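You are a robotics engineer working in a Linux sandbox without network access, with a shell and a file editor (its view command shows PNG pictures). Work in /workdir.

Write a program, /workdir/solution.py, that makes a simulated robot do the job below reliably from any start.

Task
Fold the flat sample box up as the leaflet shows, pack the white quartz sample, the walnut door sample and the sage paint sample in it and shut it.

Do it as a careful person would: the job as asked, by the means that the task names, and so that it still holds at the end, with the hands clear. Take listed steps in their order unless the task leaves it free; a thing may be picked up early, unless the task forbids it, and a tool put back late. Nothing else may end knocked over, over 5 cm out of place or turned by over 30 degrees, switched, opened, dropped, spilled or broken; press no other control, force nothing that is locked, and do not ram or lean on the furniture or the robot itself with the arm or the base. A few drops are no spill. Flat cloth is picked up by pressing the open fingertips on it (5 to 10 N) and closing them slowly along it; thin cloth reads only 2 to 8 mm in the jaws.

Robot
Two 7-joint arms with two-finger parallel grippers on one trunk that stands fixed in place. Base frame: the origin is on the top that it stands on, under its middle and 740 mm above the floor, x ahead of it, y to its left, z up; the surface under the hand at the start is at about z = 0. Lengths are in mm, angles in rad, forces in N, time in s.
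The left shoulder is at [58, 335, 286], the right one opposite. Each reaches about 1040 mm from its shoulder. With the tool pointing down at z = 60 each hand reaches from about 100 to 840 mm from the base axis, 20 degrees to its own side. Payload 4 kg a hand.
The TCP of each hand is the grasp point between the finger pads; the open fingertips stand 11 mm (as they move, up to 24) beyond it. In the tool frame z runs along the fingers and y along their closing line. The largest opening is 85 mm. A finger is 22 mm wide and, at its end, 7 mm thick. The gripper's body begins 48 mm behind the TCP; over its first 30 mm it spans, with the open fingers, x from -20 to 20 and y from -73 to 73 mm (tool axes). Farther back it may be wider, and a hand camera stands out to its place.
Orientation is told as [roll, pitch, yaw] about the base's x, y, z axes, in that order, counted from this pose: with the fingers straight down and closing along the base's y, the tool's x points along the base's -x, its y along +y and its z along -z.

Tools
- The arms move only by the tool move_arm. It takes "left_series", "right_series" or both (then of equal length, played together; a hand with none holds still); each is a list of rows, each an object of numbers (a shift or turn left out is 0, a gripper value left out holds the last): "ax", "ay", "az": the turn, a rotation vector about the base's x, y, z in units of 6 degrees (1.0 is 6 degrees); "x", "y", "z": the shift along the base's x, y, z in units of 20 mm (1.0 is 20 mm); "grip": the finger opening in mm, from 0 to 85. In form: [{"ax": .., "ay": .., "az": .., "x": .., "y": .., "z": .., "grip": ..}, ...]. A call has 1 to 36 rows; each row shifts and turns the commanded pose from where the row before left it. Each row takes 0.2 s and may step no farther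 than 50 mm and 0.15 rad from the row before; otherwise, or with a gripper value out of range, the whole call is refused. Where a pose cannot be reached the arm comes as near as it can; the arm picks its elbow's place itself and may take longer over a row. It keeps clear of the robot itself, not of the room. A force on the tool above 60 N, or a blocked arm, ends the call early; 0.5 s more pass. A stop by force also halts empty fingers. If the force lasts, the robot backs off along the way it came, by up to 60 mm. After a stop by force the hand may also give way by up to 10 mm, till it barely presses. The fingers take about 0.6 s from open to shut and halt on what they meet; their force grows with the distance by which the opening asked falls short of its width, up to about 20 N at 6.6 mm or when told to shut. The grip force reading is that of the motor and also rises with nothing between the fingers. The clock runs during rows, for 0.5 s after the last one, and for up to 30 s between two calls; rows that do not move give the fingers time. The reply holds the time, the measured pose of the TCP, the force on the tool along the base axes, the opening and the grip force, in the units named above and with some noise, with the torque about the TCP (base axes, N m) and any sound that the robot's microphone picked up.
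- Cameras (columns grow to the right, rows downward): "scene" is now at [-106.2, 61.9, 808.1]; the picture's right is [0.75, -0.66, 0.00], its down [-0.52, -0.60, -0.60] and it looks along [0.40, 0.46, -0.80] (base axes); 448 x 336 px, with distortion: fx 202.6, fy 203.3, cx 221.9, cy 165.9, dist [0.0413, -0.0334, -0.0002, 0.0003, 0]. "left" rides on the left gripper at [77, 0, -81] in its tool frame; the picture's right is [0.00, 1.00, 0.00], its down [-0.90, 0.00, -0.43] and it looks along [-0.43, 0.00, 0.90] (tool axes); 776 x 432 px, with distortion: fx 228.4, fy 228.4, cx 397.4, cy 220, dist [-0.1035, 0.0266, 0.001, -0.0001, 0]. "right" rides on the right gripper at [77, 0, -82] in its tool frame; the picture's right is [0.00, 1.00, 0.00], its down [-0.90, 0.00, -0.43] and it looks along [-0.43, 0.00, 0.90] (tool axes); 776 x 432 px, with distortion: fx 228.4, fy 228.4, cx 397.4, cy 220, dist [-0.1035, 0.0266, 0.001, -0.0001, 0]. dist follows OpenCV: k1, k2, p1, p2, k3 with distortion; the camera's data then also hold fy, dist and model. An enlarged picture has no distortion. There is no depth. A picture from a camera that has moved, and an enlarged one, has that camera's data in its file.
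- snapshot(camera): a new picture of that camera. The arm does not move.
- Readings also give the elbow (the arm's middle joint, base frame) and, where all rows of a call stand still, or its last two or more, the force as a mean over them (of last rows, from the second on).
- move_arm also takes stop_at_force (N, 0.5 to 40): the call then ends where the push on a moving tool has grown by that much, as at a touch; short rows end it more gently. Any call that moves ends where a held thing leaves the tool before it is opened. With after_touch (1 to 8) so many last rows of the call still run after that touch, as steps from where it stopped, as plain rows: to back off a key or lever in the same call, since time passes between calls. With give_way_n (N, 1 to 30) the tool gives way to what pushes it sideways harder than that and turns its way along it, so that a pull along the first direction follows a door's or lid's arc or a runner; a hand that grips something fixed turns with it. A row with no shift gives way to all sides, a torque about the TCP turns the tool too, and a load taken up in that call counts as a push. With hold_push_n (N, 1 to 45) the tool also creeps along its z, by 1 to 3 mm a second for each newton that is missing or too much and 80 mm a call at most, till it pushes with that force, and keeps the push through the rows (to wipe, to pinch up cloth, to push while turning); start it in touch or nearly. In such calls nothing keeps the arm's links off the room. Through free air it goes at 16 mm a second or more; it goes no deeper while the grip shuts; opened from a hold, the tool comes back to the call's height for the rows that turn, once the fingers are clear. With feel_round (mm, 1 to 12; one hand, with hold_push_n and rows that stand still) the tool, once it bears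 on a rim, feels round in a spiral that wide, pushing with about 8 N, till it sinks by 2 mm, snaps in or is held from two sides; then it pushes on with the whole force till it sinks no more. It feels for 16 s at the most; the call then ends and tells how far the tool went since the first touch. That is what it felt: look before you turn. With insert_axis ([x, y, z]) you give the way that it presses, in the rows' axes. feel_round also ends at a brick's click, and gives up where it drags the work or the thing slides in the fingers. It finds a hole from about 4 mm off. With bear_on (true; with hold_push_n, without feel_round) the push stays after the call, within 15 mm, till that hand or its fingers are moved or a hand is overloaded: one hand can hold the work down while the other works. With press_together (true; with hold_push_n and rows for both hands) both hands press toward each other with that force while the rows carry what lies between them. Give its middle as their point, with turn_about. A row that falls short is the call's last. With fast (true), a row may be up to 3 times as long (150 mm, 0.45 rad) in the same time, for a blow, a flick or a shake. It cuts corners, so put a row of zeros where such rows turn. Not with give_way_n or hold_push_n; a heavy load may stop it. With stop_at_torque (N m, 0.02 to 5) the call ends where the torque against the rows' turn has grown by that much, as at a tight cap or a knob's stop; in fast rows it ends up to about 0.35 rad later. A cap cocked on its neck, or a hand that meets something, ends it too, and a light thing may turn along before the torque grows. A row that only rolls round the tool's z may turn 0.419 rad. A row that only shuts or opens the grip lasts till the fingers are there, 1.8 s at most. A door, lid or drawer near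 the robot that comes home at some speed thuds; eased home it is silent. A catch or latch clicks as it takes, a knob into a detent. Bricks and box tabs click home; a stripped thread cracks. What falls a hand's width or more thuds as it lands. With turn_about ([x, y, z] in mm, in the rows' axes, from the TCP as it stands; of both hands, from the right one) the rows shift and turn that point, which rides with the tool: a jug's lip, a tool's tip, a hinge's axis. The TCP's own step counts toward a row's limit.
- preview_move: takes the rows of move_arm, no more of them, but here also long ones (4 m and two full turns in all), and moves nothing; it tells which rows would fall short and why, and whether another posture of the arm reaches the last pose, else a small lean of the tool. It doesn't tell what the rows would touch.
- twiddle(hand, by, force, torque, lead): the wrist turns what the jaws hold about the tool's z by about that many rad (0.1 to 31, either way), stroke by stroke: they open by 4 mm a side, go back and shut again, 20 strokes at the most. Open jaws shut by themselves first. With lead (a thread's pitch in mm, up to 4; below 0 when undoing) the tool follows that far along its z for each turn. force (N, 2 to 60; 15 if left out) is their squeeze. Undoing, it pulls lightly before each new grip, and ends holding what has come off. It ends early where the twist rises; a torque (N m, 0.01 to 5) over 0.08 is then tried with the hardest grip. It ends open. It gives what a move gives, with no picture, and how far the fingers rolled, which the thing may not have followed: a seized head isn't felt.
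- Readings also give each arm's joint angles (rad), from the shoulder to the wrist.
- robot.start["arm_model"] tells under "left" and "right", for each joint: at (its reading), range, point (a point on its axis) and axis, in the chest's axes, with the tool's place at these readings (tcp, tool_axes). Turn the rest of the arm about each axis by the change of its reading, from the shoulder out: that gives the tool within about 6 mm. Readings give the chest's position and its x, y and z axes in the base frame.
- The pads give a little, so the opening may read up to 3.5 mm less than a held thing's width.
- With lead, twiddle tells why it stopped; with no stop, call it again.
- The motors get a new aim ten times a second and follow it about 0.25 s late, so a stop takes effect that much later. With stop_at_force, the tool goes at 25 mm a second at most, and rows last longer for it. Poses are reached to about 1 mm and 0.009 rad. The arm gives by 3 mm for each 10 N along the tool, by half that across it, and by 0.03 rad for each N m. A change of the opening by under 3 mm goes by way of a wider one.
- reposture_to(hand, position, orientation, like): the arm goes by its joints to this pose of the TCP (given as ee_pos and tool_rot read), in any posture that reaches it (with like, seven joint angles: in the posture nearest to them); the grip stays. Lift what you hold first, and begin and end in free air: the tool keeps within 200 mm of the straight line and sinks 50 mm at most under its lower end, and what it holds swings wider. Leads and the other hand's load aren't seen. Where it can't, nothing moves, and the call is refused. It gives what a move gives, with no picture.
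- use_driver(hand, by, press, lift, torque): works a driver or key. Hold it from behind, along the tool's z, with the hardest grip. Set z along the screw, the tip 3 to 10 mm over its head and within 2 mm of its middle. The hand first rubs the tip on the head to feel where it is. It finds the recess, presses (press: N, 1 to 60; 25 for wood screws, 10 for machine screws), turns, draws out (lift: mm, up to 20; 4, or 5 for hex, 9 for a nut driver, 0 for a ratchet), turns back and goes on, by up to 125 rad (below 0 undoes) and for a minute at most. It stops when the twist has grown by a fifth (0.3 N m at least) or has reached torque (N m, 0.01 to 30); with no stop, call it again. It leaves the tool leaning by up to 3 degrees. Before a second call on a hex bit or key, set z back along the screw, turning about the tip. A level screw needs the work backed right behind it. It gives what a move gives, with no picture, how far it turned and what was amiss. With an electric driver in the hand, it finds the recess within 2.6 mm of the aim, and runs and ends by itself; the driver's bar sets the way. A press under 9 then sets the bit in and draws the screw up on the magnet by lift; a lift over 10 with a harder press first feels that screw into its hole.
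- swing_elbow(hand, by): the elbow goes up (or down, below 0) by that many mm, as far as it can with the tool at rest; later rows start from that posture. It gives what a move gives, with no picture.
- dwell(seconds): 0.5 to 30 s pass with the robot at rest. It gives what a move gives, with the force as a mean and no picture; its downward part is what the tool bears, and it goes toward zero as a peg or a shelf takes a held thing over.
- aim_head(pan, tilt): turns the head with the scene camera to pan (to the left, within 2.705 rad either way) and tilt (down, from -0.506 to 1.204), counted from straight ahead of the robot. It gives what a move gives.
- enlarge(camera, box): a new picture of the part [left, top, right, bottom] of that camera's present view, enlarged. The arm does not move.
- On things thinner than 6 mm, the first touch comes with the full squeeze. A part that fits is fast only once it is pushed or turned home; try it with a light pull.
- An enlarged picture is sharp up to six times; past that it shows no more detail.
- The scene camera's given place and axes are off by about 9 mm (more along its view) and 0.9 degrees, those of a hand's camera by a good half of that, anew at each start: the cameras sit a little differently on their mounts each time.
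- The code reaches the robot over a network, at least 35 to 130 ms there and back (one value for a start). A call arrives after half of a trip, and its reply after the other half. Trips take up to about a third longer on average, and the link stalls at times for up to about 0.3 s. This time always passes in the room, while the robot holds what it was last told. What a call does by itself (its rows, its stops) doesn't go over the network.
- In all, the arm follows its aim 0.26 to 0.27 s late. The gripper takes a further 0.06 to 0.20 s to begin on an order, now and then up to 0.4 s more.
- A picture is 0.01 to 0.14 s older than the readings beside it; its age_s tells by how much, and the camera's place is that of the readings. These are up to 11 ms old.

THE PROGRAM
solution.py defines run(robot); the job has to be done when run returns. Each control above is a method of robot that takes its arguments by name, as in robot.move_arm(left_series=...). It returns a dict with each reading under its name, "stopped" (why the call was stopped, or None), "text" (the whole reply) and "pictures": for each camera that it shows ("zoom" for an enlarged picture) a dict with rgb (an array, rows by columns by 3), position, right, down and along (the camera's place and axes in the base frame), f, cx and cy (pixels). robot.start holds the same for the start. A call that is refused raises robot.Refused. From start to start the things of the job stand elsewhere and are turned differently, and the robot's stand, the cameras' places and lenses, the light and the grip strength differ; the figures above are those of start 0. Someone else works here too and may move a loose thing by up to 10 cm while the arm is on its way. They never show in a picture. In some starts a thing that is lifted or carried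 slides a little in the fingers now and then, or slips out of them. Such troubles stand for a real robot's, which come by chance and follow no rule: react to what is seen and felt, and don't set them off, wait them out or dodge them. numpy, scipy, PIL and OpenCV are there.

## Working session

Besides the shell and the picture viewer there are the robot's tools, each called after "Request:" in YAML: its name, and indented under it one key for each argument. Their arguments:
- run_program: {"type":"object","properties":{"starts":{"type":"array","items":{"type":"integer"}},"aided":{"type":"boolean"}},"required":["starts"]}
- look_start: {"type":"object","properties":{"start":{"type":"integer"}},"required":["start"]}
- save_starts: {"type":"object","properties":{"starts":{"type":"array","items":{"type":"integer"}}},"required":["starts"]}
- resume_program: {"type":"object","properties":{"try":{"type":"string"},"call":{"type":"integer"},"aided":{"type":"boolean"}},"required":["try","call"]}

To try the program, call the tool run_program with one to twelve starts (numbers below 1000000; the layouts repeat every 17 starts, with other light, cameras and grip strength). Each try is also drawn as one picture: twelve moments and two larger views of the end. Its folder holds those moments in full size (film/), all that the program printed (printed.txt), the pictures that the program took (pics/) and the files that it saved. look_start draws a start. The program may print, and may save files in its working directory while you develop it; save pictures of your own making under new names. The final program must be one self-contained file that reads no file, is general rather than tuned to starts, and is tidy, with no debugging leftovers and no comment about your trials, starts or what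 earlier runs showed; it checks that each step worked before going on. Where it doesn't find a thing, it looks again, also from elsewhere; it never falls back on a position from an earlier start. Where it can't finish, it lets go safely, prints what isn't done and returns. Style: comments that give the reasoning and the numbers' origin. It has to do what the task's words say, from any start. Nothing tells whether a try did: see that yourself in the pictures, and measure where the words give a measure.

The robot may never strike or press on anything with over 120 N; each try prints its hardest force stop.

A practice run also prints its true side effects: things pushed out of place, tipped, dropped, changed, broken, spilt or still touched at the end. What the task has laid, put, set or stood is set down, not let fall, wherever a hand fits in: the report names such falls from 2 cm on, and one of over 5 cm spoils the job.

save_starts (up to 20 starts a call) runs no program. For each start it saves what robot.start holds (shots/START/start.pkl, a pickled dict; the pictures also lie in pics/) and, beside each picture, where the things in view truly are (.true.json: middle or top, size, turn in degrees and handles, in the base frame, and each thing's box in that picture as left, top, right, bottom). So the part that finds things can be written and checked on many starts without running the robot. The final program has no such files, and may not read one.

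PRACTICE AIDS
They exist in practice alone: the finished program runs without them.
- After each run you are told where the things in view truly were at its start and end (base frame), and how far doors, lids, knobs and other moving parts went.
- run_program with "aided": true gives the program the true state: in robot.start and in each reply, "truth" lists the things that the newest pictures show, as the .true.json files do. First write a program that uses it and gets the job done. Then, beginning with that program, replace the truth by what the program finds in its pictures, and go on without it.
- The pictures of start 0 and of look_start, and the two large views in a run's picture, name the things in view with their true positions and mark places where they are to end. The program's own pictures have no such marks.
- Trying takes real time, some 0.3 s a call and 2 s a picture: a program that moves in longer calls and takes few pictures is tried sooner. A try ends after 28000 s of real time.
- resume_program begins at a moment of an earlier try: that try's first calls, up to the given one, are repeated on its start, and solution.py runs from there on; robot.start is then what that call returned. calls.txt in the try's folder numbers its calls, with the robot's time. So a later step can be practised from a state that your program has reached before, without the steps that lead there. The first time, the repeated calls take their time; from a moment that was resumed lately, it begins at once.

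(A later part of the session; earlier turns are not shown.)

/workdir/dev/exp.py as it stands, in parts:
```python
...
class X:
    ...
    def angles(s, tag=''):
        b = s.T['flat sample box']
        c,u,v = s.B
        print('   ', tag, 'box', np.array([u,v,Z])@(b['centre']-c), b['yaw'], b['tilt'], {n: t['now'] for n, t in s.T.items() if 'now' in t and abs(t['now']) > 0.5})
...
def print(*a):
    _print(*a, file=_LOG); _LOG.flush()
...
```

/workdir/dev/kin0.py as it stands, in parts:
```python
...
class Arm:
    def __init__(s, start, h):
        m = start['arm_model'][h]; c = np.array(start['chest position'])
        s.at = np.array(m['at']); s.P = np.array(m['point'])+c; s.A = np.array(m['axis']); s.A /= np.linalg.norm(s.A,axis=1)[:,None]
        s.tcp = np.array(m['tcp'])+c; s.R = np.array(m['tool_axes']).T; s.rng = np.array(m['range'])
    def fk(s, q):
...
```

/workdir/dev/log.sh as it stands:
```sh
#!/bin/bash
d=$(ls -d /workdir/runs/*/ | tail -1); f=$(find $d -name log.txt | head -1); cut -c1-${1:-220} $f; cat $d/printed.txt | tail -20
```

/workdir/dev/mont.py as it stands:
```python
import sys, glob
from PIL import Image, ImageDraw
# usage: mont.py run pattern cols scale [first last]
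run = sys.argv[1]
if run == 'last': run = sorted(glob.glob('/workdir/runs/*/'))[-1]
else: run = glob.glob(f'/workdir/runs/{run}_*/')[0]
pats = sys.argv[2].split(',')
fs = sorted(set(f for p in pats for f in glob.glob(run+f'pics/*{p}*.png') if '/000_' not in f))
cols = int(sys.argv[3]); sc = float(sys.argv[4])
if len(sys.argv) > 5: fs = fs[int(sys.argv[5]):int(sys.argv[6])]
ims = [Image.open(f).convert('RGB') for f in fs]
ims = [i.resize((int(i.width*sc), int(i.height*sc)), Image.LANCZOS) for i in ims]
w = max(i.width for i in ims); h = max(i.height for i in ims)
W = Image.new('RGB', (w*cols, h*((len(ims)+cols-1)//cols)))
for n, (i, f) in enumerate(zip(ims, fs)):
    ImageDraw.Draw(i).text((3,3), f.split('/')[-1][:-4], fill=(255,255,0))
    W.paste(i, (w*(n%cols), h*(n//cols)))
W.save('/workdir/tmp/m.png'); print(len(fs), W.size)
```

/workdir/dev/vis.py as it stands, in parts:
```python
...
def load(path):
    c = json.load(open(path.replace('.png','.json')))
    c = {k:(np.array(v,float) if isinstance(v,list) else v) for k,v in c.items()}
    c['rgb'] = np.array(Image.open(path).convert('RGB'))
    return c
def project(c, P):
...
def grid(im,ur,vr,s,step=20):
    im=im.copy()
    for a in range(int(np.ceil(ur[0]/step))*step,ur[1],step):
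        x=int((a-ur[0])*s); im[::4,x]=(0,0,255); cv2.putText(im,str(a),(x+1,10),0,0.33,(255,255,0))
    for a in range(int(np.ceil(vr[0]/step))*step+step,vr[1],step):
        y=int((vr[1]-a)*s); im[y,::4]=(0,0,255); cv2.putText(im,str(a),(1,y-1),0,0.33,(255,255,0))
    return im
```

```bash
mkdir -p /workdir/dev/src && cd /workdir
cat > dev/src/10_geometry.py <<'EOF'
import itertools

import cv2
import numpy as np
from scipy import ndimage, optimize, sparse
from scipy.sparse import csgraph
from scipy.spatial.transform import Rotation

HANDS = ("left", "right")
OTHER = {"left": "right", "right": "left"}
EX, EY, UP = np.eye(3)
TOOL_DOWN = np.diag([-1.0, 1.0, -1.0])  # the tool's axes where tool_rot reads zero


class Trouble(Exception):
    """A step did not work; the caller may try it again or give up."""


# --------------------------------------------------------------------------- geometry

def unit(v):
    return v / np.maximum(np.linalg.norm(v, axis=-1, keepdims=True), 1e-9)


def turn(axis, degrees):
    """Rotation matrices about one axis, by one angle or by an array of them."""
    angle = np.radians(np.asarray(degrees, float))
    vectors = angle.reshape(-1, 1) * unit(np.asarray(axis, float))
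    return Rotation.from_rotvec(vectors).as_matrix().reshape(angle.shape + (3, 3))


def rotvec(R):
    return Rotation.from_matrix(R.reshape(-1, 3, 3)).as_rotvec().reshape(R.shape[:-2] + (3,))


def tool_axes(z, y):
    """The tool's rotation with the fingers along z, closing as nearly along y as can be."""
    z = unit(np.asarray(z, float))
    y = unit(y - z * (z @ y))
    return np.column_stack([np.cross(y, z), y, z])


def wrap(degrees, period=360.0):
    return (degrees + period / 2) % period - period / 2


def placed(place):
    """Rotation and shift of a place (x, y, yaw in degrees) on the table."""
    place = np.asarray(place, float)
    return turn(UP, place[..., 2]), place * [1.0, 1.0, 0.0]


class Solids:
    """A set of oriented boxes with rounded edges; a box with two zero sizes is a rod."""

    def __init__(self, items=()):
        self.items = list(items)  # each: middle, axes (columns), half sizes, rounding

    def __add__(self, other):
        return Solids(self.items + other.items)

    def moved(self, R, t):
        return Solids((R @ c + t, R @ A, h, r) for c, A, h, r in self.items)

    def distance(self, points):
        """How far each point is from the nearest solid (zero, less the rounding, inside)."""
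        flat = np.ascontiguousarray(points.reshape(-1, 3).T, np.float32)
        best = np.full(flat.shape[1], 1e4, np.float32)
        for c, A, half, rounding in self.items:
            q = np.abs(np.float32(A.T) @ flat - np.float32(A.T @ c)[:, None])
            q = np.maximum(q - np.float32(half)[:, None], 0)
            np.minimum(best, np.sqrt((q * q).sum(0)) - rounding, out=best)
        return best.reshape(points.shape[:-1])


def solid(middle, half, axes=np.eye(3), rounding=0.0):
    return np.asarray(middle, float), axes, np.asarray(half, float), rounding


def gap_between(a, radii_a, b, radii_b):
    """Smallest gap between sphere sets a (n, s, 3) and b (m, t, 3), as an n by m table."""
    fa, fb = np.float32(a.reshape(-1, 3)), np.float32(b.reshape(-1, 3))
    squared = (fa * fa).sum(1)[:, None] + (fb * fb).sum(1) - 2 * fa @ fb.T
    gaps = np.sqrt(np.maximum(squared, 0)).reshape(a.shape[:2] + b.shape[:2])
    gaps -= np.float32(radii_b)
    return (gaps.min(3) - np.float32(radii_a)[:, None]).min(1)
EOF
cat > dev/src/20_arm.py <<'EOF'


# --------------------------------------------------------------------------- the arms

TIP = 24.0  # the shut fingertips stand this far beyond the TCP
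TIP_HALF = np.array([11.0, 7.0])  # half sizes of the shut pair of fingertips, tool x and y

# Spheres round the hand, measured in pictures of it: x, y when shut, y when open, z, radius
# (tool frame). The first FINGER_SPHERES are the fingers' ends, which are meant to touch things.
HAND_SPHERES = np.array(
    [(0, s * shut, s * wide, z, r) for shut, wide, z, r in
     [(1, 47, 14, 10), (2, 50, 0, 12), (14, 52, -20, 16), (30, 58, -40, 19), (43, 57, -59, 20),
      (24, 52, -78, 22)] for s in (-1, 1)]
    + [(0, 0, 0, -66, 24), (0, 0, 0, -110, 40), (0, 0, 0, -150, 44), (84, 0, 0, -97, 24),
       (54, 0, 0, -100, 22), (-36, 0, 0, -104, 26), (54, 24, 24, -155, 28),
       (54, -24, -24, -155, 28), (0, 0, 0, -200, 42), (0, 0, 0, -255, 44), (0, 0, 0, -309, 52)],
    float)
FINGER_SPHERES = 4
# Spheres along the forearm (wrist to elbow) and the upper arm (elbow to shoulder).
FOREARM = np.array([0.2, 0.4, 0.6, 0.8, 1.0])
UPPER_ARM = np.array([0.17, 0.34, 0.51, 0.68])
HAND_RADII = HAND_SPHERES[:, 4]
LINK_RADII = np.array([44, 44, 46, 50, 62, 54, 52, 52, 54], float)
RADII = np.r_[HAND_RADII, LINK_RADII]


def tip_reach(opening):
    """How far the fingertips stand beyond the TCP: they swing on links 57.5 mm long."""
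    return np.sqrt(57.5 ** 2 - (np.asarray(opening) / 2 - 5.5) ** 2) - 33.2


def hand_spheres(P, R, opening):
    """Middles of the hand's spheres for TCP poses of any batch shape."""
    share = np.broadcast_to(np.asarray(opening, float) / 85.0, P.shape[:-1])[..., None]
    x, shut, wide, z = HAND_SPHERES[:, :4].T
    shorter = (TIP - tip_reach(85.0 * share)) * (z > -10)
    local = np.stack([x + 0 * share, shut + (wide - shut) * share, z - shorter], -1)
    return P[..., None, :] + local @ np.swapaxes(R, -1, -2)


class Arm:
    """Kinematics of one arm, from the model that the robot reports; all of it takes batches."""

    def __init__(self, start, hand):
        model = start["arm_model"][hand]
        chest = np.array(start["chest position"], float)
        points = np.vstack([model["point"], model["tcp"]]) + chest
        axes, tool = np.array(model["axis"], float), np.array(model["tool_axes"], float).T
        for i in range(6, -1, -1):  # undo the joints: the arm then points straight up
            back = turn(axes[i], -np.degrees(model["at"][i]))
            points[i + 1:] = points[i] + (points[i + 1:] - points[i]) @ back.T
            axes[i + 1:] = axes[i + 1:] @ back.T
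            tool = back @ tool
        self.foot, self.offsets, self.tool = points[0], np.diff(points, axis=0), tool
        self.signs = np.sign(axes.sum(1))  # the joints turn about z and y by turns
        self.limits = np.array(model["range"], float)
        self.shoulder = np.array([points[0, 0], points[0, 1], points[1, 2]])
        self.upper, self.fore, self.hand = np.diff(points[[1, 3, 5, 7], 2])

    def forward(self, q):
        """Points on the joints' axes, these axes, and the TCP's position and rotation."""
        q = np.asarray(q, float) * self.signs
        X, Y, Z = (np.broadcast_to(e, q.shape[:-1] + (3,)) for e in np.eye(3))
        at, points, axes = self.foot + 0 * X, [], []
        for i in range(7):
            c, s = np.cos(q[..., i, None]), np.sin(q[..., i, None])
            points.append(at)
            axes.append((Y if i % 2 else Z) * self.signs[i])
            if i % 2:
                X, Z = c * X - s * Z, s * X + c * Z
            else:
                X, Y = c * X + s * Y, c * Y - s * X
            at = at + X * self.offsets[i, 0] + Y * self.offsets[i, 1] + Z * self.offsets[i, 2]
        return np.stack(points, -2), np.stack(axes, -2), at, np.stack([X, Y, Z], -1) @ self.tool

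    def step(self, q, P, R):
        """One least-motion step toward a pose, which is how the robot picks its elbow's place."""
        points, axes, at, rot = self.forward(q)
        J = np.concatenate([np.cross(axes, at[..., None, :] - points) / 1000, axes], -1)
        twist = 0.5 * np.cross(rot, np.broadcast_to(R, rot.shape), axis=-2).sum(-1)
        error = np.concatenate([(P - at) / 1000, twist], -1)
        gain = np.linalg.solve(np.swapaxes(J, -1, -2) @ J + 2e-5 * np.eye(6), error[..., None])
        return q + np.clip((J @ gain)[..., 0], -0.4, 0.4), np.abs(error).max(-1)

    def follow(self, q, P, R):
        """Joint angles along a finely cut tool path (batch, k, ...), and whether it kept to it."""
        path, kept = [], True
        for k in range(P.shape[-2]):
            for _ in range(3):
                q, error = self.step(q, P[..., k, :], R[..., k, :, :])
            path.append(q)
            kept = kept & (error < 0.004)
        return np.stack(path, -2), kept

    def elbow(self, P, R, swivel):
        """Wrist, elbow, and the room (mm) left to the limits of the elbow and wrist joints."""
        wrist = P - self.hand * R[..., 2]
        span = np.linalg.norm(wrist - self.shoulder, axis=-1, keepdims=True)
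        line = (wrist - self.shoulder) / span
        along = np.minimum((self.upper ** 2 - self.fore ** 2 + span ** 2) / (2 * span), self.upper)
        high = unit(UP - line * line[..., 2:])
        aside = np.cos(swivel) * high + np.sin(swivel) * np.cross(line, high)
        elbow = self.shoulder + along * line + np.sqrt(np.maximum(
            self.upper ** 2 - along ** 2, 0)) * aside
        bend = np.arccos(np.clip((unit(wrist - elbow) * R[..., 2]).sum(-1), -1, 1))
        span = span[..., 0]
        # The folded elbow holds the wrist 243 mm from the shoulder, the straight one 735 mm.
        room = np.minimum(np.minimum(span - 243, 722 - span), (self.limits[5, 1] - bend) * 150)
        return wrist, elbow, room

    def postures(self, P, R, swivel):
        """The two sets of joint angles (wrist flipped or not) for one pose and elbow place."""
        wrist, elbow, _ = self.elbow(P, R, swivel)
        upper, fore = unit(elbow - self.shoulder), unit(wrist - elbow)
        a1, a2 = np.arctan2(upper[1], upper[0]), np.arccos(upper[2])
        if upper[:2] @ (wrist - self.shoulder)[:2] < 0:  # the upper arm leans back
            a1, a2 = a1 + np.pi, -a2
        F = Rotation.from_euler("ZY", [a1, a2]).as_matrix()
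        f = F.T @ fore
        a3, a4 = np.arctan2(f[1], f[0]), np.arccos(np.clip(f[2], -1, 1))
        M = (F @ Rotation.from_euler("ZY", [a3, a4]).as_matrix()).T @ R @ self.tool.T
        a5, a6 = np.arctan2(M[1, 2], M[0, 2]), np.arccos(np.clip(M[2, 2], -1, 1))
        a7 = np.arctan2(M[2, 1], -M[2, 0])
        q = np.array([[a1, a2, a3, a4, a5, a6, a7], [a1, a2, a3, a4, a5 + np.pi, -a6, a7 + np.pi]])
        q = wrap(q * self.signs, 2 * np.pi)
        for _ in range(5):  # takes up the links' small sideways offsets
            q, _ = self.step(q, P, R)
        return q

    def link_spheres(self, wrist, elbow):
        wrist, elbow = wrist[..., None, :], elbow[..., None, :]
        return np.concatenate([wrist + FOREARM[:, None] * (elbow - wrist),
                               elbow + UPPER_ARM[:, None] * (self.shoulder - elbow)], -2)

    def spheres(self, q, opening):
        points, _, P, R = self.forward(q)
        links = self.link_spheres(points[..., 5, :], points[..., 3, :])
        return np.concatenate([hand_spheres(P, R, opening), links], -2)

    def joint_room(self, q):
        """Room to the nearest joint limit, as mm at 150 mm from the joint."""
        return 150 * np.minimum(q - self.limits[:, 0], self.limits[:, 1] - q).min(-1)
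EOF
cat > dev/src/30_box.py <<'EOF'


# --------------------------------------------------------------------------- the box

# The blank, measured in pictures of it. Its frame: origin under the middle of the floor,
# x toward the front wall, z up. The card is 3 mm thick and creases in its middle plane.
CARD = 3.0
FLOOR_X, FLOOR_Y, WALL = 96.5, 91.5, 50.0
TOP_X, INNER_X, INNER_END = 147.7, 154.4, 201.0
LID_X, FLAP_X, FLAP_END = -147.6, -330.8, -374.0
LID_Y, WING_END = 87.7, 131.5
EAR_X, EAR = 93.0, 57.0
SIDES = {"left": -1, "right": 1}


def make_panels():
    """name: parent, a point of the crease, the way from it to the free edge, the outline."""
    def mirrored(half):
        return half + [(x, -y) for x, y in reversed(half)]

    panels = {
        "floor": (None, (0, 0), (1, 0), mirrored([(-FLOOR_X, FLOOR_Y), (FLOOR_X, FLOOR_Y)])),
        "front wall": ("floor", (FLOOR_X, 0), (1, 0),
                       mirrored([(FLOOR_X, FLOOR_Y), (TOP_X, FLOOR_Y)])),
        "wall top": ("front wall", (TOP_X, 0), (1, 0), mirrored([(TOP_X, 88), (INNER_X, 88)])),
        "inner wall": ("wall top", (INNER_X, 0), (1, 0),
                       mirrored([(INNER_X, 88), (INNER_END, 86)])),
        "back wall": ("floor", (-FLOOR_X, 0), (-1, 0),
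                      mirrored([(LID_X, FLOOR_Y), (-FLOOR_X, FLOOR_Y)])),
        "lid": ("back wall", (LID_X, 0), (-1, 0), mirrored([(FLAP_X, LID_Y), (LID_X, LID_Y)])),
        "lid flap": ("lid", (FLAP_X, 0), (-1, 0), mirrored([(FLAP_END, 71), (FLAP_X, 83)])),
    }
    for side, s in SIDES.items():
        hinge, edge = s * FLOOR_Y, s * (FLOOR_Y + WALL)
        panels[side + " side"] = ("floor", (0, hinge), (0, s), [
            (-EAR_X, hinge), (EAR_X, hinge), (EAR_X, edge), (-EAR_X, edge)])
        for end, e in (("front", 1), ("back", -1)):
            panels[f"{side} {end} ear"] = (side + " side", (e * EAR_X, s * 116), (e, 0), [
                (e * x, s * y) for x, y in [(EAR_X, 94), (EAR_X + EAR, 94), (EAR_X + EAR, 127),
                                            (134, 138), (EAR_X, 139.5)]])
        panels[side + " lid wing"] = ("lid", (-240, s * LID_Y), (0, s), [
            (x, s * y) for x, y in [(-150, LID_Y), (-156, 99), (-170, 112), (-197, 126),
                                    (-222, WING_END), (-307, WING_END), (-324, LID_Y)]])
    return panels


PANELS = make_panels()
EARS = [name for name in PANELS if name.endswith("ear")]
WINGS = [side + " lid wing" for side in SIDES]
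ROLL = ["front wall", "wall top", "inner wall"]


def crease(name):
    """A point of a panel's crease, the way to its free edge and the axis that folds it up."""
    _, point, out, _ = PANELS[name]
    out = np.array([*out, 0.0])
    return np.array([*point, CARD / 2]), out, np.cross(out, UP)


def outline(name, height=CARD / 2):
    return np.array([(x, y, height) for x, y in PANELS[name][3]], float)


def panel_frames(angles):
    """For each panel the rotation and shift from its flat place to its folded one."""
    frames = {"floor": (np.eye(3), np.zeros(3))}
    for name, (parent, *_) in PANELS.items():
        if parent:
            point, _, axis = crease(name)
            R, t = frames[parent]
            fold = turn(axis, angles.get(name, 0.0))
            frames[name] = (R @ fold, t + R @ (point - fold @ point))
    return frames


def raised_solids(angles, without=()):
    """The panels that stand off the table, in the box's frame."""
    items = []
    for name, (R, t) in panel_frames(angles).items():
        flat = outline(name)
        if name not in without and (flat @ R.T + t)[:, 2].max() > 6:
            low, high = flat.min(0), flat.max(0)
            items.append(solid(R @ (low + high) / 2 + t, (high - low) / 2, R, CARD / 2))
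    return Solids(items)


def box_points(angles, spacing=22.0):
    """Points all along the panels' edges, in the box's frame."""
    points = []
    for name, (R, t) in panel_frames(angles).items():
        corners = outline(name) @ R.T + t
        for a, b in zip(corners, np.roll(corners, -1, 0)):
            count = int(np.linalg.norm(b - a) / spacing) + 1
            points.append(np.linspace(a, b, count, endpoint=False))
    return np.vstack(points)
EOF
cat > dev/t_kin.py <<'EOF'
import pickle, glob, time
exec(''.join(open(f).read() for f in sorted(glob.glob('/workdir/dev/src/[123]0*.py'))))
np.set_printoptions(suppress=True, precision=2, linewidth=200)
st = pickle.load(open('shots/3/start.pkl','rb'))
rng=np.random.default_rng(0)
for h in HANDS:
    a = Arm(st,h); q=np.array(st[h+'_joint angles'])
    _,_,P,R=a.forward(q); print(P, st[h+'_ee_pos'], a.upper,a.fore,a.hand,a.signs)
    print(a.postures(P,R,0.0), a.postures(P,R,0.3), sep='\n')
    for qq in a.postures(P,R,0.3): print(a.forward(qq)[2]-P, rotvec(a.forward(qq)[3]@R.T))
    t=time.time(); Q,k=a.follow(np.tile(q,(20,1)), P+np.linspace(0,1,40)[None,:,None]*rng.normal(0,80,(20,1,3)), np.tile(R,(20,40,1,1))); print(time.time()-t,k.mean())
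print(tip_reach(np.array([0,10,40,85])))
EOF
python3 dev/t_kin.py
```

```text
[430.76 162.27 259.8 ] [430.2, 162.9, 259.1] 420.7689191297992 314.27995175212595 309.50001334996136 [-1.  1.  1.  1.  1.  1.  1.]
[[ 0.42  0.28  0.    1.69  0.    1.17  2.72]
 [ 0.42  0.28  0.    1.69 -3.14 -1.17 -0.42]]
[[ 1.    0.33  0.78  1.71 -0.25  1.2   2.98]
 [ 1.01  0.33  0.78  1.71  2.9  -1.2  -0.16]]
[-0.  0.  0.] [-0. -0. -0.]
[0. 0. 0.] [ 0. -0.  0.]
0.058274030685424805 1.0
[ 481.4  -254.3   257.79] [480.7, -253.4, 257.8] 420.8168081826271 314.35902365689446 309.49999899114414 [ 1.  1. -1.  1. -1.  1. -1.]
[[ 0.18  0.33  0.    1.62  0.    1.19  2.96]
 [ 0.18  0.33  0.    1.62 -3.14 -1.19 -0.18]]
[[-0.31  0.41 -0.69  1.6   0.28  1.22  2.7 ]
 [-0.3   0.41 -0.69  1.6  -2.86 -1.22 -0.45]]
[ 0. -0.  0.] [ 0. -0. -0.]
[-0. -0.  0.] [ 0.  0. -0.]
0.06125926971435547 1.0
[24.04 24.3  22.44 10.81]
```

```bash
cd /workdir && ls runs/015_start3 runs/015_start3/film; python3 -c "
from PIL import Image
import glob
a=Image.open('runs/015_start3/film.png'); print(a.size)
fs=sorted(glob.glob('runs/015_start3/film/*.png')); print([Image.open(f).size for f in fs])
"
```

```text
runs/015_start3:
D.pkl
calls.txt
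film
film.png
log.txt
pics
printed.txt
solution.py

runs/015_start3/film:
00_0s.png
01_6s.png
02_11s.png
03_17s.png
04_23s.png
05_29s.png
06_41s.png
07_47s.png
08_53s.png
09_66s.png
10_78s.png
11_78s.png
(1280, 1000)
[(640, 400), (640, 400), (640, 400), (640, 400), (640, 400), (640, 400), (640, 400), (640, 400), (640, 400), (640, 400), (640, 400), (640, 400)]
```

View /workdir/runs/014_start3/film.png

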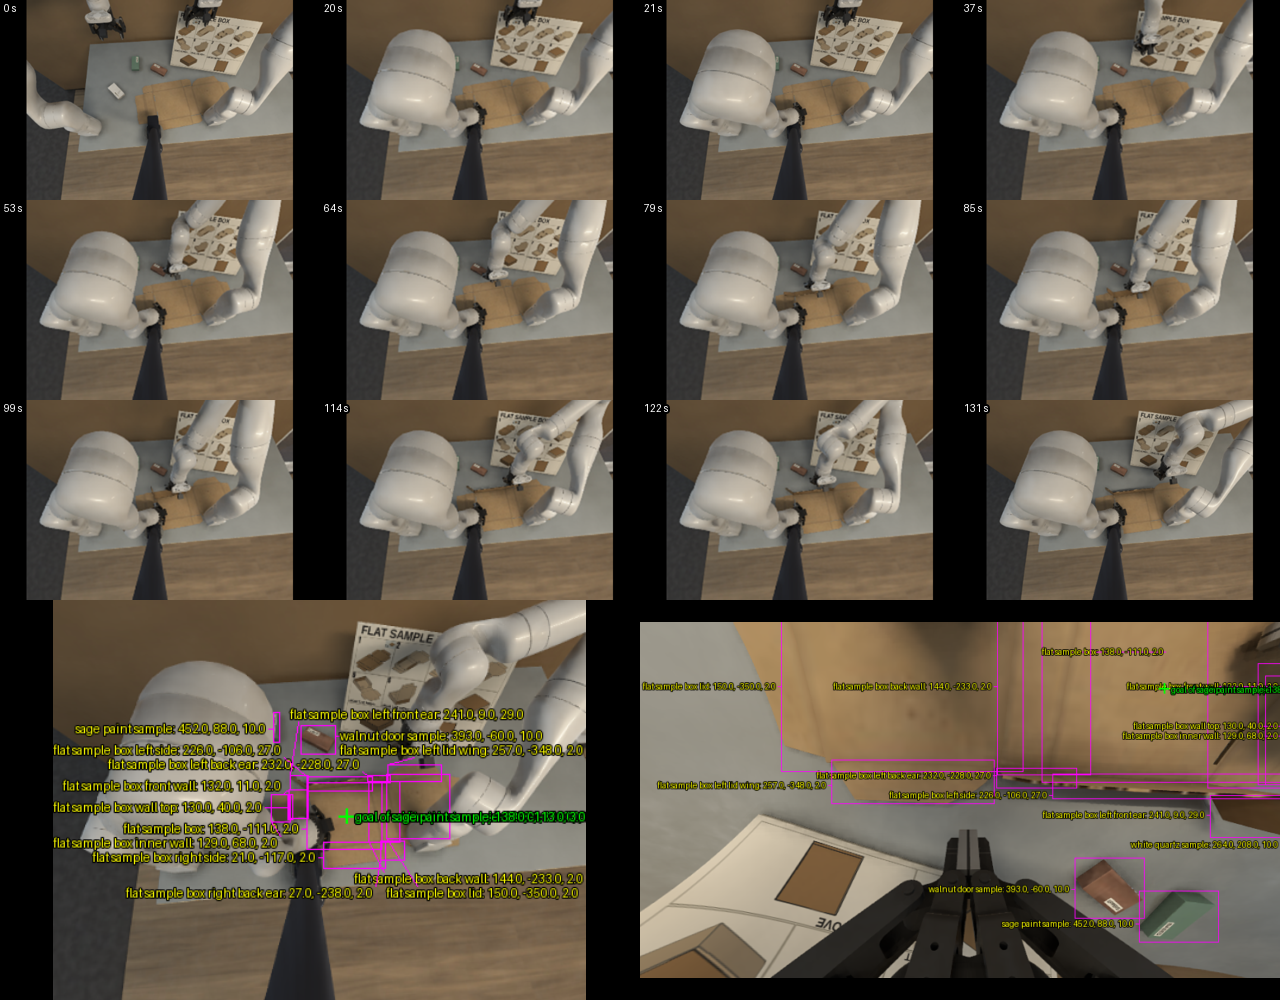

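```bash
cd /workdir && cat dev/src/10_geometry.py dev/src/20_arm.py > solution.py && cat >> solution.py <<'EOF'
def run(robot):
    import time
    log=open('log.txt','w')
    a=Arm(robot.start,'left'); q=np.array(robot.start['left_joint angles']); t=0
    def rp(q):
        nonlocal t
        _,_,P,R=a.forward(q); t0=time.time()
        r=robot.reposture_to(hand='left',position=P.tolist(),orientation=Rotation.from_matrix(R@TOOL_DOWN).as_euler('xyz').tolist(),like=q.tolist())
        print(round(r['time_s']-t,2), round(time.time()-t0,2), np.round(np.array(r['left_joint angles'])-q,3), np.round(np.array(r['left_ee_pos'])-P,1), file=log); t=r['time_s']
    for d in ([0,0,0,0,0,0,-0.1],[0,0,0,0,0,0,-0.5],[0,0,0,0,0,0,-1.5],[-0.3,0,0,0,0,0,0],[0,-0.3,0,0,0,0,0],[-1.0,0,0.6,0,0,0,0]):
        q=q+d; rp(q)
    # look at the post
    for p,look in (([330,260,330],[-60,0,330]),([130,420,520],[-60,0,450])):
        p=np.array(p,float); al=unit(np.array(look)-p)
        y=unit(np.cross(al,UP)); R=tool_axes(al,y)@turn(EY,25.5)
        Q=a.postures(p,R,0.0); print(np.round(Q,2),file=log)
        q=Q[np.argmin(np.abs(Q-q).max(1))]
        try: rp(q)
        except robot.Refused as e: print(e,file=log)
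        t0=time.time(); robot.snapshot(camera='left'); print('snap',time.time()-t0,file=log)
    log.close()
EOF
```

```text
(no output)
```

Request:
run_program:
  starts: [3]
  aided: true

```text
start 3: the program ran to its end; ended at 16 s after 10 calls; force stops 0; side effects: none; picture: runs/016_start3/film.png
truly, at the start (base frame, mm): flat sample box middle [162.0, -113.0, 2.0], turned -174.0 degrees; white quartz sample middle [264.0, 208.0, 10.0], turned -141.0 degrees; flat sample box inside top [162.0, -115.0, 3.0], turned -174.0 degrees; walnut door sample middle [393.0, -60.0, 10.0], turned 54.0 degrees; sage paint sample middle [452.0, 88.0, 10.0], turned -3.0 degrees; sample box leaflet middle [462.0, -364.0, 133.0], turned -105.0 degrees; flat sample box left back ear middle [291.0, -222.0, 2.0], turned to 0.0 degrees (shut 90.0, open 0.0); flat sample box left lid wing middle [294.0, -343.0, 2.0], turned to 0.0 degrees (shut 90.0, open 0.0); flat sample box left front ear middle [266.0, 21.0, 2.0], turned to -0.0 degrees (shut 90.0, open 0.0); flat sample box left side middle [279.0, -101.0, 2.0], turned to 0.0 degrees (shut 90.0, open 0.0); flat sample box inner wall middle [143.0, 66.0, 2.0], turned to 0.0 degrees (shut 90.0, open 0.0); flat sample box back wall middle [175.0, -234.0, 2.0], turned to -0.0 degrees (shut 90.0, open 0.0); flat sample box lid middle [187.0, -351.0, 2.0], turned to 0.0 degrees (shut 90.0, open 0.0); flat sample box wall top middle [146.0, 37.0, 2.0], turned to -0.0 degrees (shut 90.0, open 0.0); flat sample box front wall middle [149.0, 9.0, 2.0], turned to -0.0 degrees (shut 90.0, open 0.0); flat sample box lid flap middle [199.0, -463.0, 2.0], turned to 0.0 degrees (shut 90.0, open 0.0)
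truly, at the end (base frame, mm): flat sample box middle [162.0, -113.0, 2.0], turned -174.0 degrees; white quartz sample middle [264.0, 208.0, 10.0], turned -141.0 degrees; flat sample box inside top [162.0, -115.0, 3.0], turned -174.0 degrees; walnut door sample middle [393.0, -60.0, 10.0], turned 54.0 degrees; sage paint sample middle [452.0, 88.0, 10.0], turned -3.0 degrees; sample box leaflet middle [462.0, -364.0, 133.0], turned -105.0 degrees; flat sample box left back ear middle [291.0, -222.0, 2.0], turned to 0.0 degrees (shut 90.0, open 0.0); flat sample box left lid wing middle [294.0, -343.0, 2.0], turned to 0.0 degrees (shut 90.0, open 0.0); flat sample box left side middle [279.0, -101.0, 2.0], turned to 0.0 degrees (shut 90.0, open 0.0); flat sample box back wall middle [175.0, -234.0, 2.0], turned to -0.0 degrees (shut 90.0, open 0.0); flat sample box lid middle [187.0, -351.0, 2.0], turned to 0.0 degrees (shut 90.0, open 0.0); flat sample box left front ear middle [266.0, 21.0, 2.0], turned to -0.0 degrees (shut 90.0, open 0.0); flat sample box lid flap middle [199.0, -463.0, 2.0], turned to 0.0 degrees (shut 90.0, open 0.0)
truly, parts that move: flat sample box left back ear turns from 90 (shut) to 0 (open) degrees: 0 at the start, 0 to 0 on the way, 0 at the end; flat sample box left lid wing turns from 90 (shut) to 0 (open) degrees: 0 at the start, 0 to 0 on the way, 0 at the end; flat sample box left front ear turns from 90 (shut) to 0 (open) degrees: -0 at the start, -0 to -0 on the way, -0 at the end; flat sample box left side turns from 90 (shut) to 0 (open) degrees: 0 at the start, 0 to 0 on the way, 0 at the end; flat sample box inner wall turns from 90 (shut) to 0 (open) degrees: 0 at the start, 0 to 0 on the way, 0 at the end; flat sample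 box back wall turns from 90 (shut) to 0 (open) degrees: -0 at the start, -0 to -0 on the way, -0 at the end; flat sample box lid turns from 90 (shut) to 0 (open) degrees: 0 at the start, 0 to 0 on the way, 0 at the end; flat sample box wall top turns from 90 (shut) to 0 (open) degrees: -0 at the start, -0 to -0 on the way, -0 at the end
```

```bash
cd /workdir && dev/log.sh 260; python3 dev/mont.py last left 1 1.3
```

```text
1.1 0.81 [ 0.016 -0.007  0.023  0.    -0.009 -0.003  0.008] [ 0.1 -0.3  0.4]
2.3 1.52 [ 0.004  0.002  0.    -0.001  0.005  0.002 -0.005] [-0.2  0.  -0.3]
5.1 3.4 [ 0.025 -0.007  0.039  0.    -0.016 -0.001  0.016] [ 0.   0.2 -0.4]
1.6 1.08 [ 0.016 -0.005  0.03  -0.001 -0.018 -0.001  0.018] [ 0.1  0.4 -0.1]
1.6 0.83 [ 0.021  0.     0.021 -0.005 -0.002  0.006  0.004] [-0.2  0.2  0.3]
3.4 2.57 [ 0.077 -0.002  0.079  0.004 -0.002 -0.003  0.002] [-0.4  0.2 -0.6]
[[-0.17  1.09 -0.    1.6  -0.58  2.41  2.87]
 [-0.17  1.09 -0.    1.6   2.56 -2.41 -0.27]]
it found no way there; nothing moved
snap 1.606053352355957
[[-1.09  0.48 -0.    1.91 -0.12  2.62  3.06]
 [-1.08  0.48 -0.    1.91  3.02 -2.61 -0.09]]
it found no way there; nothing moved
snap 0.9152932167053223
2 (1008, 1122)
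```

```bash
cd /workdir && cat dev/src/10_geometry.py dev/src/20_arm.py > solution.py && cat >> solution.py <<'EOF'
def run(robot):
    log=open('log.txt','w')
    a=Arm(robot.start,'left'); q=np.array(robot.start['left_joint angles'])
    def rp(q):
        _,_,P,R=a.forward(q)
        r=robot.reposture_to(hand='left',position=P.tolist(),orientation=Rotation.from_matrix(R@TOOL_DOWN).as_euler('xyz').tolist(),like=q.tolist())
    for p,al in (([250,200,330],[-0.7,-0.6,-0.5]),([-60,130,300],[0,-1,-0.1])):
        p=np.array(p,float); al=unit(np.array(al))
        if p[0]<0: p=np.array([-200,300,400.]); al=unit(np.array([0.25,-1,-0.3]))
        y=unit(np.cross(al,UP)); R=tool_axes(al,y)@turn(EY,25.5)
        if R[2,2]>al[2]: R=tool_axes(al,-y)@turn(EY,25.5)
        Q=a.postures(p,R,0.0); print(np.round(Q,2),file=log)
        q=Q[np.argmin(np.abs(Q-q).max(1))]
        try: rp(q)
        except robot.Refused as e: print(e,file=log)
        robot.snapshot(camera='left')
    log.close()
EOF
```

```text
(no output)
```

Request:
run_program:
  starts: [3]
  aided: true

```text
start 3: the program ran to its end; ended at 11 s after 4 calls; force stops 0; side effects: none; picture: runs/017_start3/film.png
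truly, at the start (base frame, mm): flat sample box middle [162.0, -113.0, 2.0], turned -174.0 degrees; white quartz sample middle [264.0, 208.0, 10.0], turned -141.0 degrees; flat sample box inside top [162.0, -115.0, 3.0], turned -174.0 degrees; walnut door sample middle [393.0, -60.0, 10.0], turned 54.0 degrees; sage paint sample middle [452.0, 88.0, 10.0], turned -3.0 degrees; sample box leaflet middle [462.0, -364.0, 133.0], turned -105.0 degrees; flat sample box left back ear middle [291.0, -222.0, 2.0], turned to 0.0 degrees (shut 90.0, open 0.0); flat sample box left lid wing middle [294.0, -343.0, 2.0], turned to 0.0 degrees (shut 90.0, open 0.0); flat sample box left front ear middle [266.0, 21.0, 2.0], turned to -0.0 degrees (shut 90.0, open 0.0); flat sample box left side middle [279.0, -101.0, 2.0], turned to 0.0 degrees (shut 90.0, open 0.0); flat sample box inner wall middle [143.0, 66.0, 2.0], turned to 0.0 degrees (shut 90.0, open 0.0); flat sample box back wall middle [175.0, -234.0, 2.0], turned to -0.0 degrees (shut 90.0, open 0.0); flat sample box lid middle [187.0, -351.0, 2.0], turned to 0.0 degrees (shut 90.0, open 0.0); flat sample box wall top middle [146.0, 37.0, 2.0], turned to -0.0 degrees (shut 90.0, open 0.0); flat sample box front wall middle [149.0, 9.0, 2.0], turned to -0.0 degrees (shut 90.0, open 0.0); flat sample box lid flap middle [199.0, -463.0, 2.0], turned to 0.0 degrees (shut 90.0, open 0.0)
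truly, at the end (base frame, mm): flat sample box middle [162.0, -113.0, 2.0], turned -174.0 degrees; white quartz sample middle [264.0, 208.0, 10.0], turned -141.0 degrees; flat sample box inside top [162.0, -115.0, 3.0], turned -174.0 degrees; walnut door sample middle [393.0, -60.0, 10.0], turned 54.0 degrees; sage paint sample middle [452.0, 88.0, 10.0], turned -3.0 degrees; sample box leaflet middle [462.0, -364.0, 133.0], turned -105.0 degrees; flat sample box left back ear middle [291.0, -222.0, 2.0], turned to 0.0 degrees (shut 90.0, open 0.0); flat sample box left lid wing middle [294.0, -343.0, 2.0], turned to 0.0 degrees (shut 90.0, open 0.0); flat sample box left side middle [279.0, -101.0, 2.0], turned to 0.0 degrees (shut 90.0, open 0.0); flat sample box inner wall middle [143.0, 66.0, 2.0], turned to 0.0 degrees (shut 90.0, open 0.0); flat sample box left front ear middle [266.0, 21.0, 2.0], turned to -0.0 degrees (shut 90.0, open 0.0); flat sample box wall top middle [146.0, 37.0, 2.0], turned to -0.0 degrees (shut 90.0, open 0.0); flat sample box front wall middle [149.0, 9.0, 2.0], turned to -0.0 degrees (shut 90.0, open 0.0); flat sample box back wall middle [175.0, -234.0, 2.0], turned to -0.0 degrees (shut 90.0, open 0.0); flat sample box lid middle [187.0, -351.0, 2.0], turned to 0.0 degrees (shut 90.0, open 0.0); flat sample box lid flap middle [199.0, -463.0, 2.0], turned to 0.0 degrees (shut 90.0, open 0.0)
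truly, parts that move: flat sample box left back ear turns from 90 (shut) to 0 (open) degrees: 0 at the start, 0 to 0 on the way, 0 at the end; flat sample box left lid wing turns from 90 (shut) to 0 (open) degrees: 0 at the start, 0 to 0 on the way, 0 at the end; flat sample box left front ear turns from 90 (shut) to 0 (open) degrees: -0 at the start, -0 to -0 on the way, -0 at the end; flat sample box left side turns from 90 (shut) to 0 (open) degrees: 0 at the start, 0 to 0 on the way, 0 at the end; flat sample box inner wall turns from 90 (shut) to 0 (open) degrees: 0 at the start, 0 to 0 on the way, 0 at the end; flat sample box back wall turns from 90 (shut) to 0 (open) degrees: -0 at the start, -0 to -0 on the way, -0 at the end; flat sample box lid turns from 90 (shut) to 0 (open) degrees: 0 at the start, 0 to 0 on the way, 0 at the end; flat sample box wall top turns from 90 (shut) to 0 (open) degrees: -0 at the start, -0 to -0 on the way, -0 at the end
```

```bash
cd /workdir && dev/log.sh 260; cat > /tmp/v.py <<'EOF'
import sys,glob; sys.path.insert(0,'/workdir/dev')
from vis import *
fs=[f for f in sorted(glob.glob(sorted(glob.glob('/workdir/runs/*/'))[-1]+'pics/*left.png')) if '/000_' not in f]
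out=[]
for f in fs:
    c=load(f); print(c['position'],c['along'])
    U,V=np.meshgrid(np.arange(-300,200,1.),np.arange(900,-20,-1.))
    if c['position'][0]<0: P=np.stack([U,0*U,V],-1)
    else: P=np.stack([-60+0*U,U+50,V],-1)
    m=np.nan_to_num(project(c,P),nan=-10).astype(np.float32)
    im=cv2.remap(c['rgb'],m[...,0],m[...,1],cv2.INTER_CUBIC)
    out.append(grid(im,(-300,200),(-20,900),1,50))
Image.fromarray(np.hstack(out)).save('/workdir/tmp/m.png')
EOF
python3 /tmp/v.py
```

```text
[[ 0.03  0.09  0.    1.88 -0.41  1.65 -0.67]
 [ 0.03  0.09  0.    1.88  2.73 -1.65  2.47]]
[[-2.59  0.17  0.    1.71  0.58  1.88  0.78]
 [-2.59  0.17  0.    1.71 -2.56 -1.88 -2.36]]
it found no way there; nothing moved
[334.9 270.8 350.2] [-0.6674 -0.5741 -0.4743]
[334.9 270.7 350.2] [-0.6676 -0.574  -0.4742]
```

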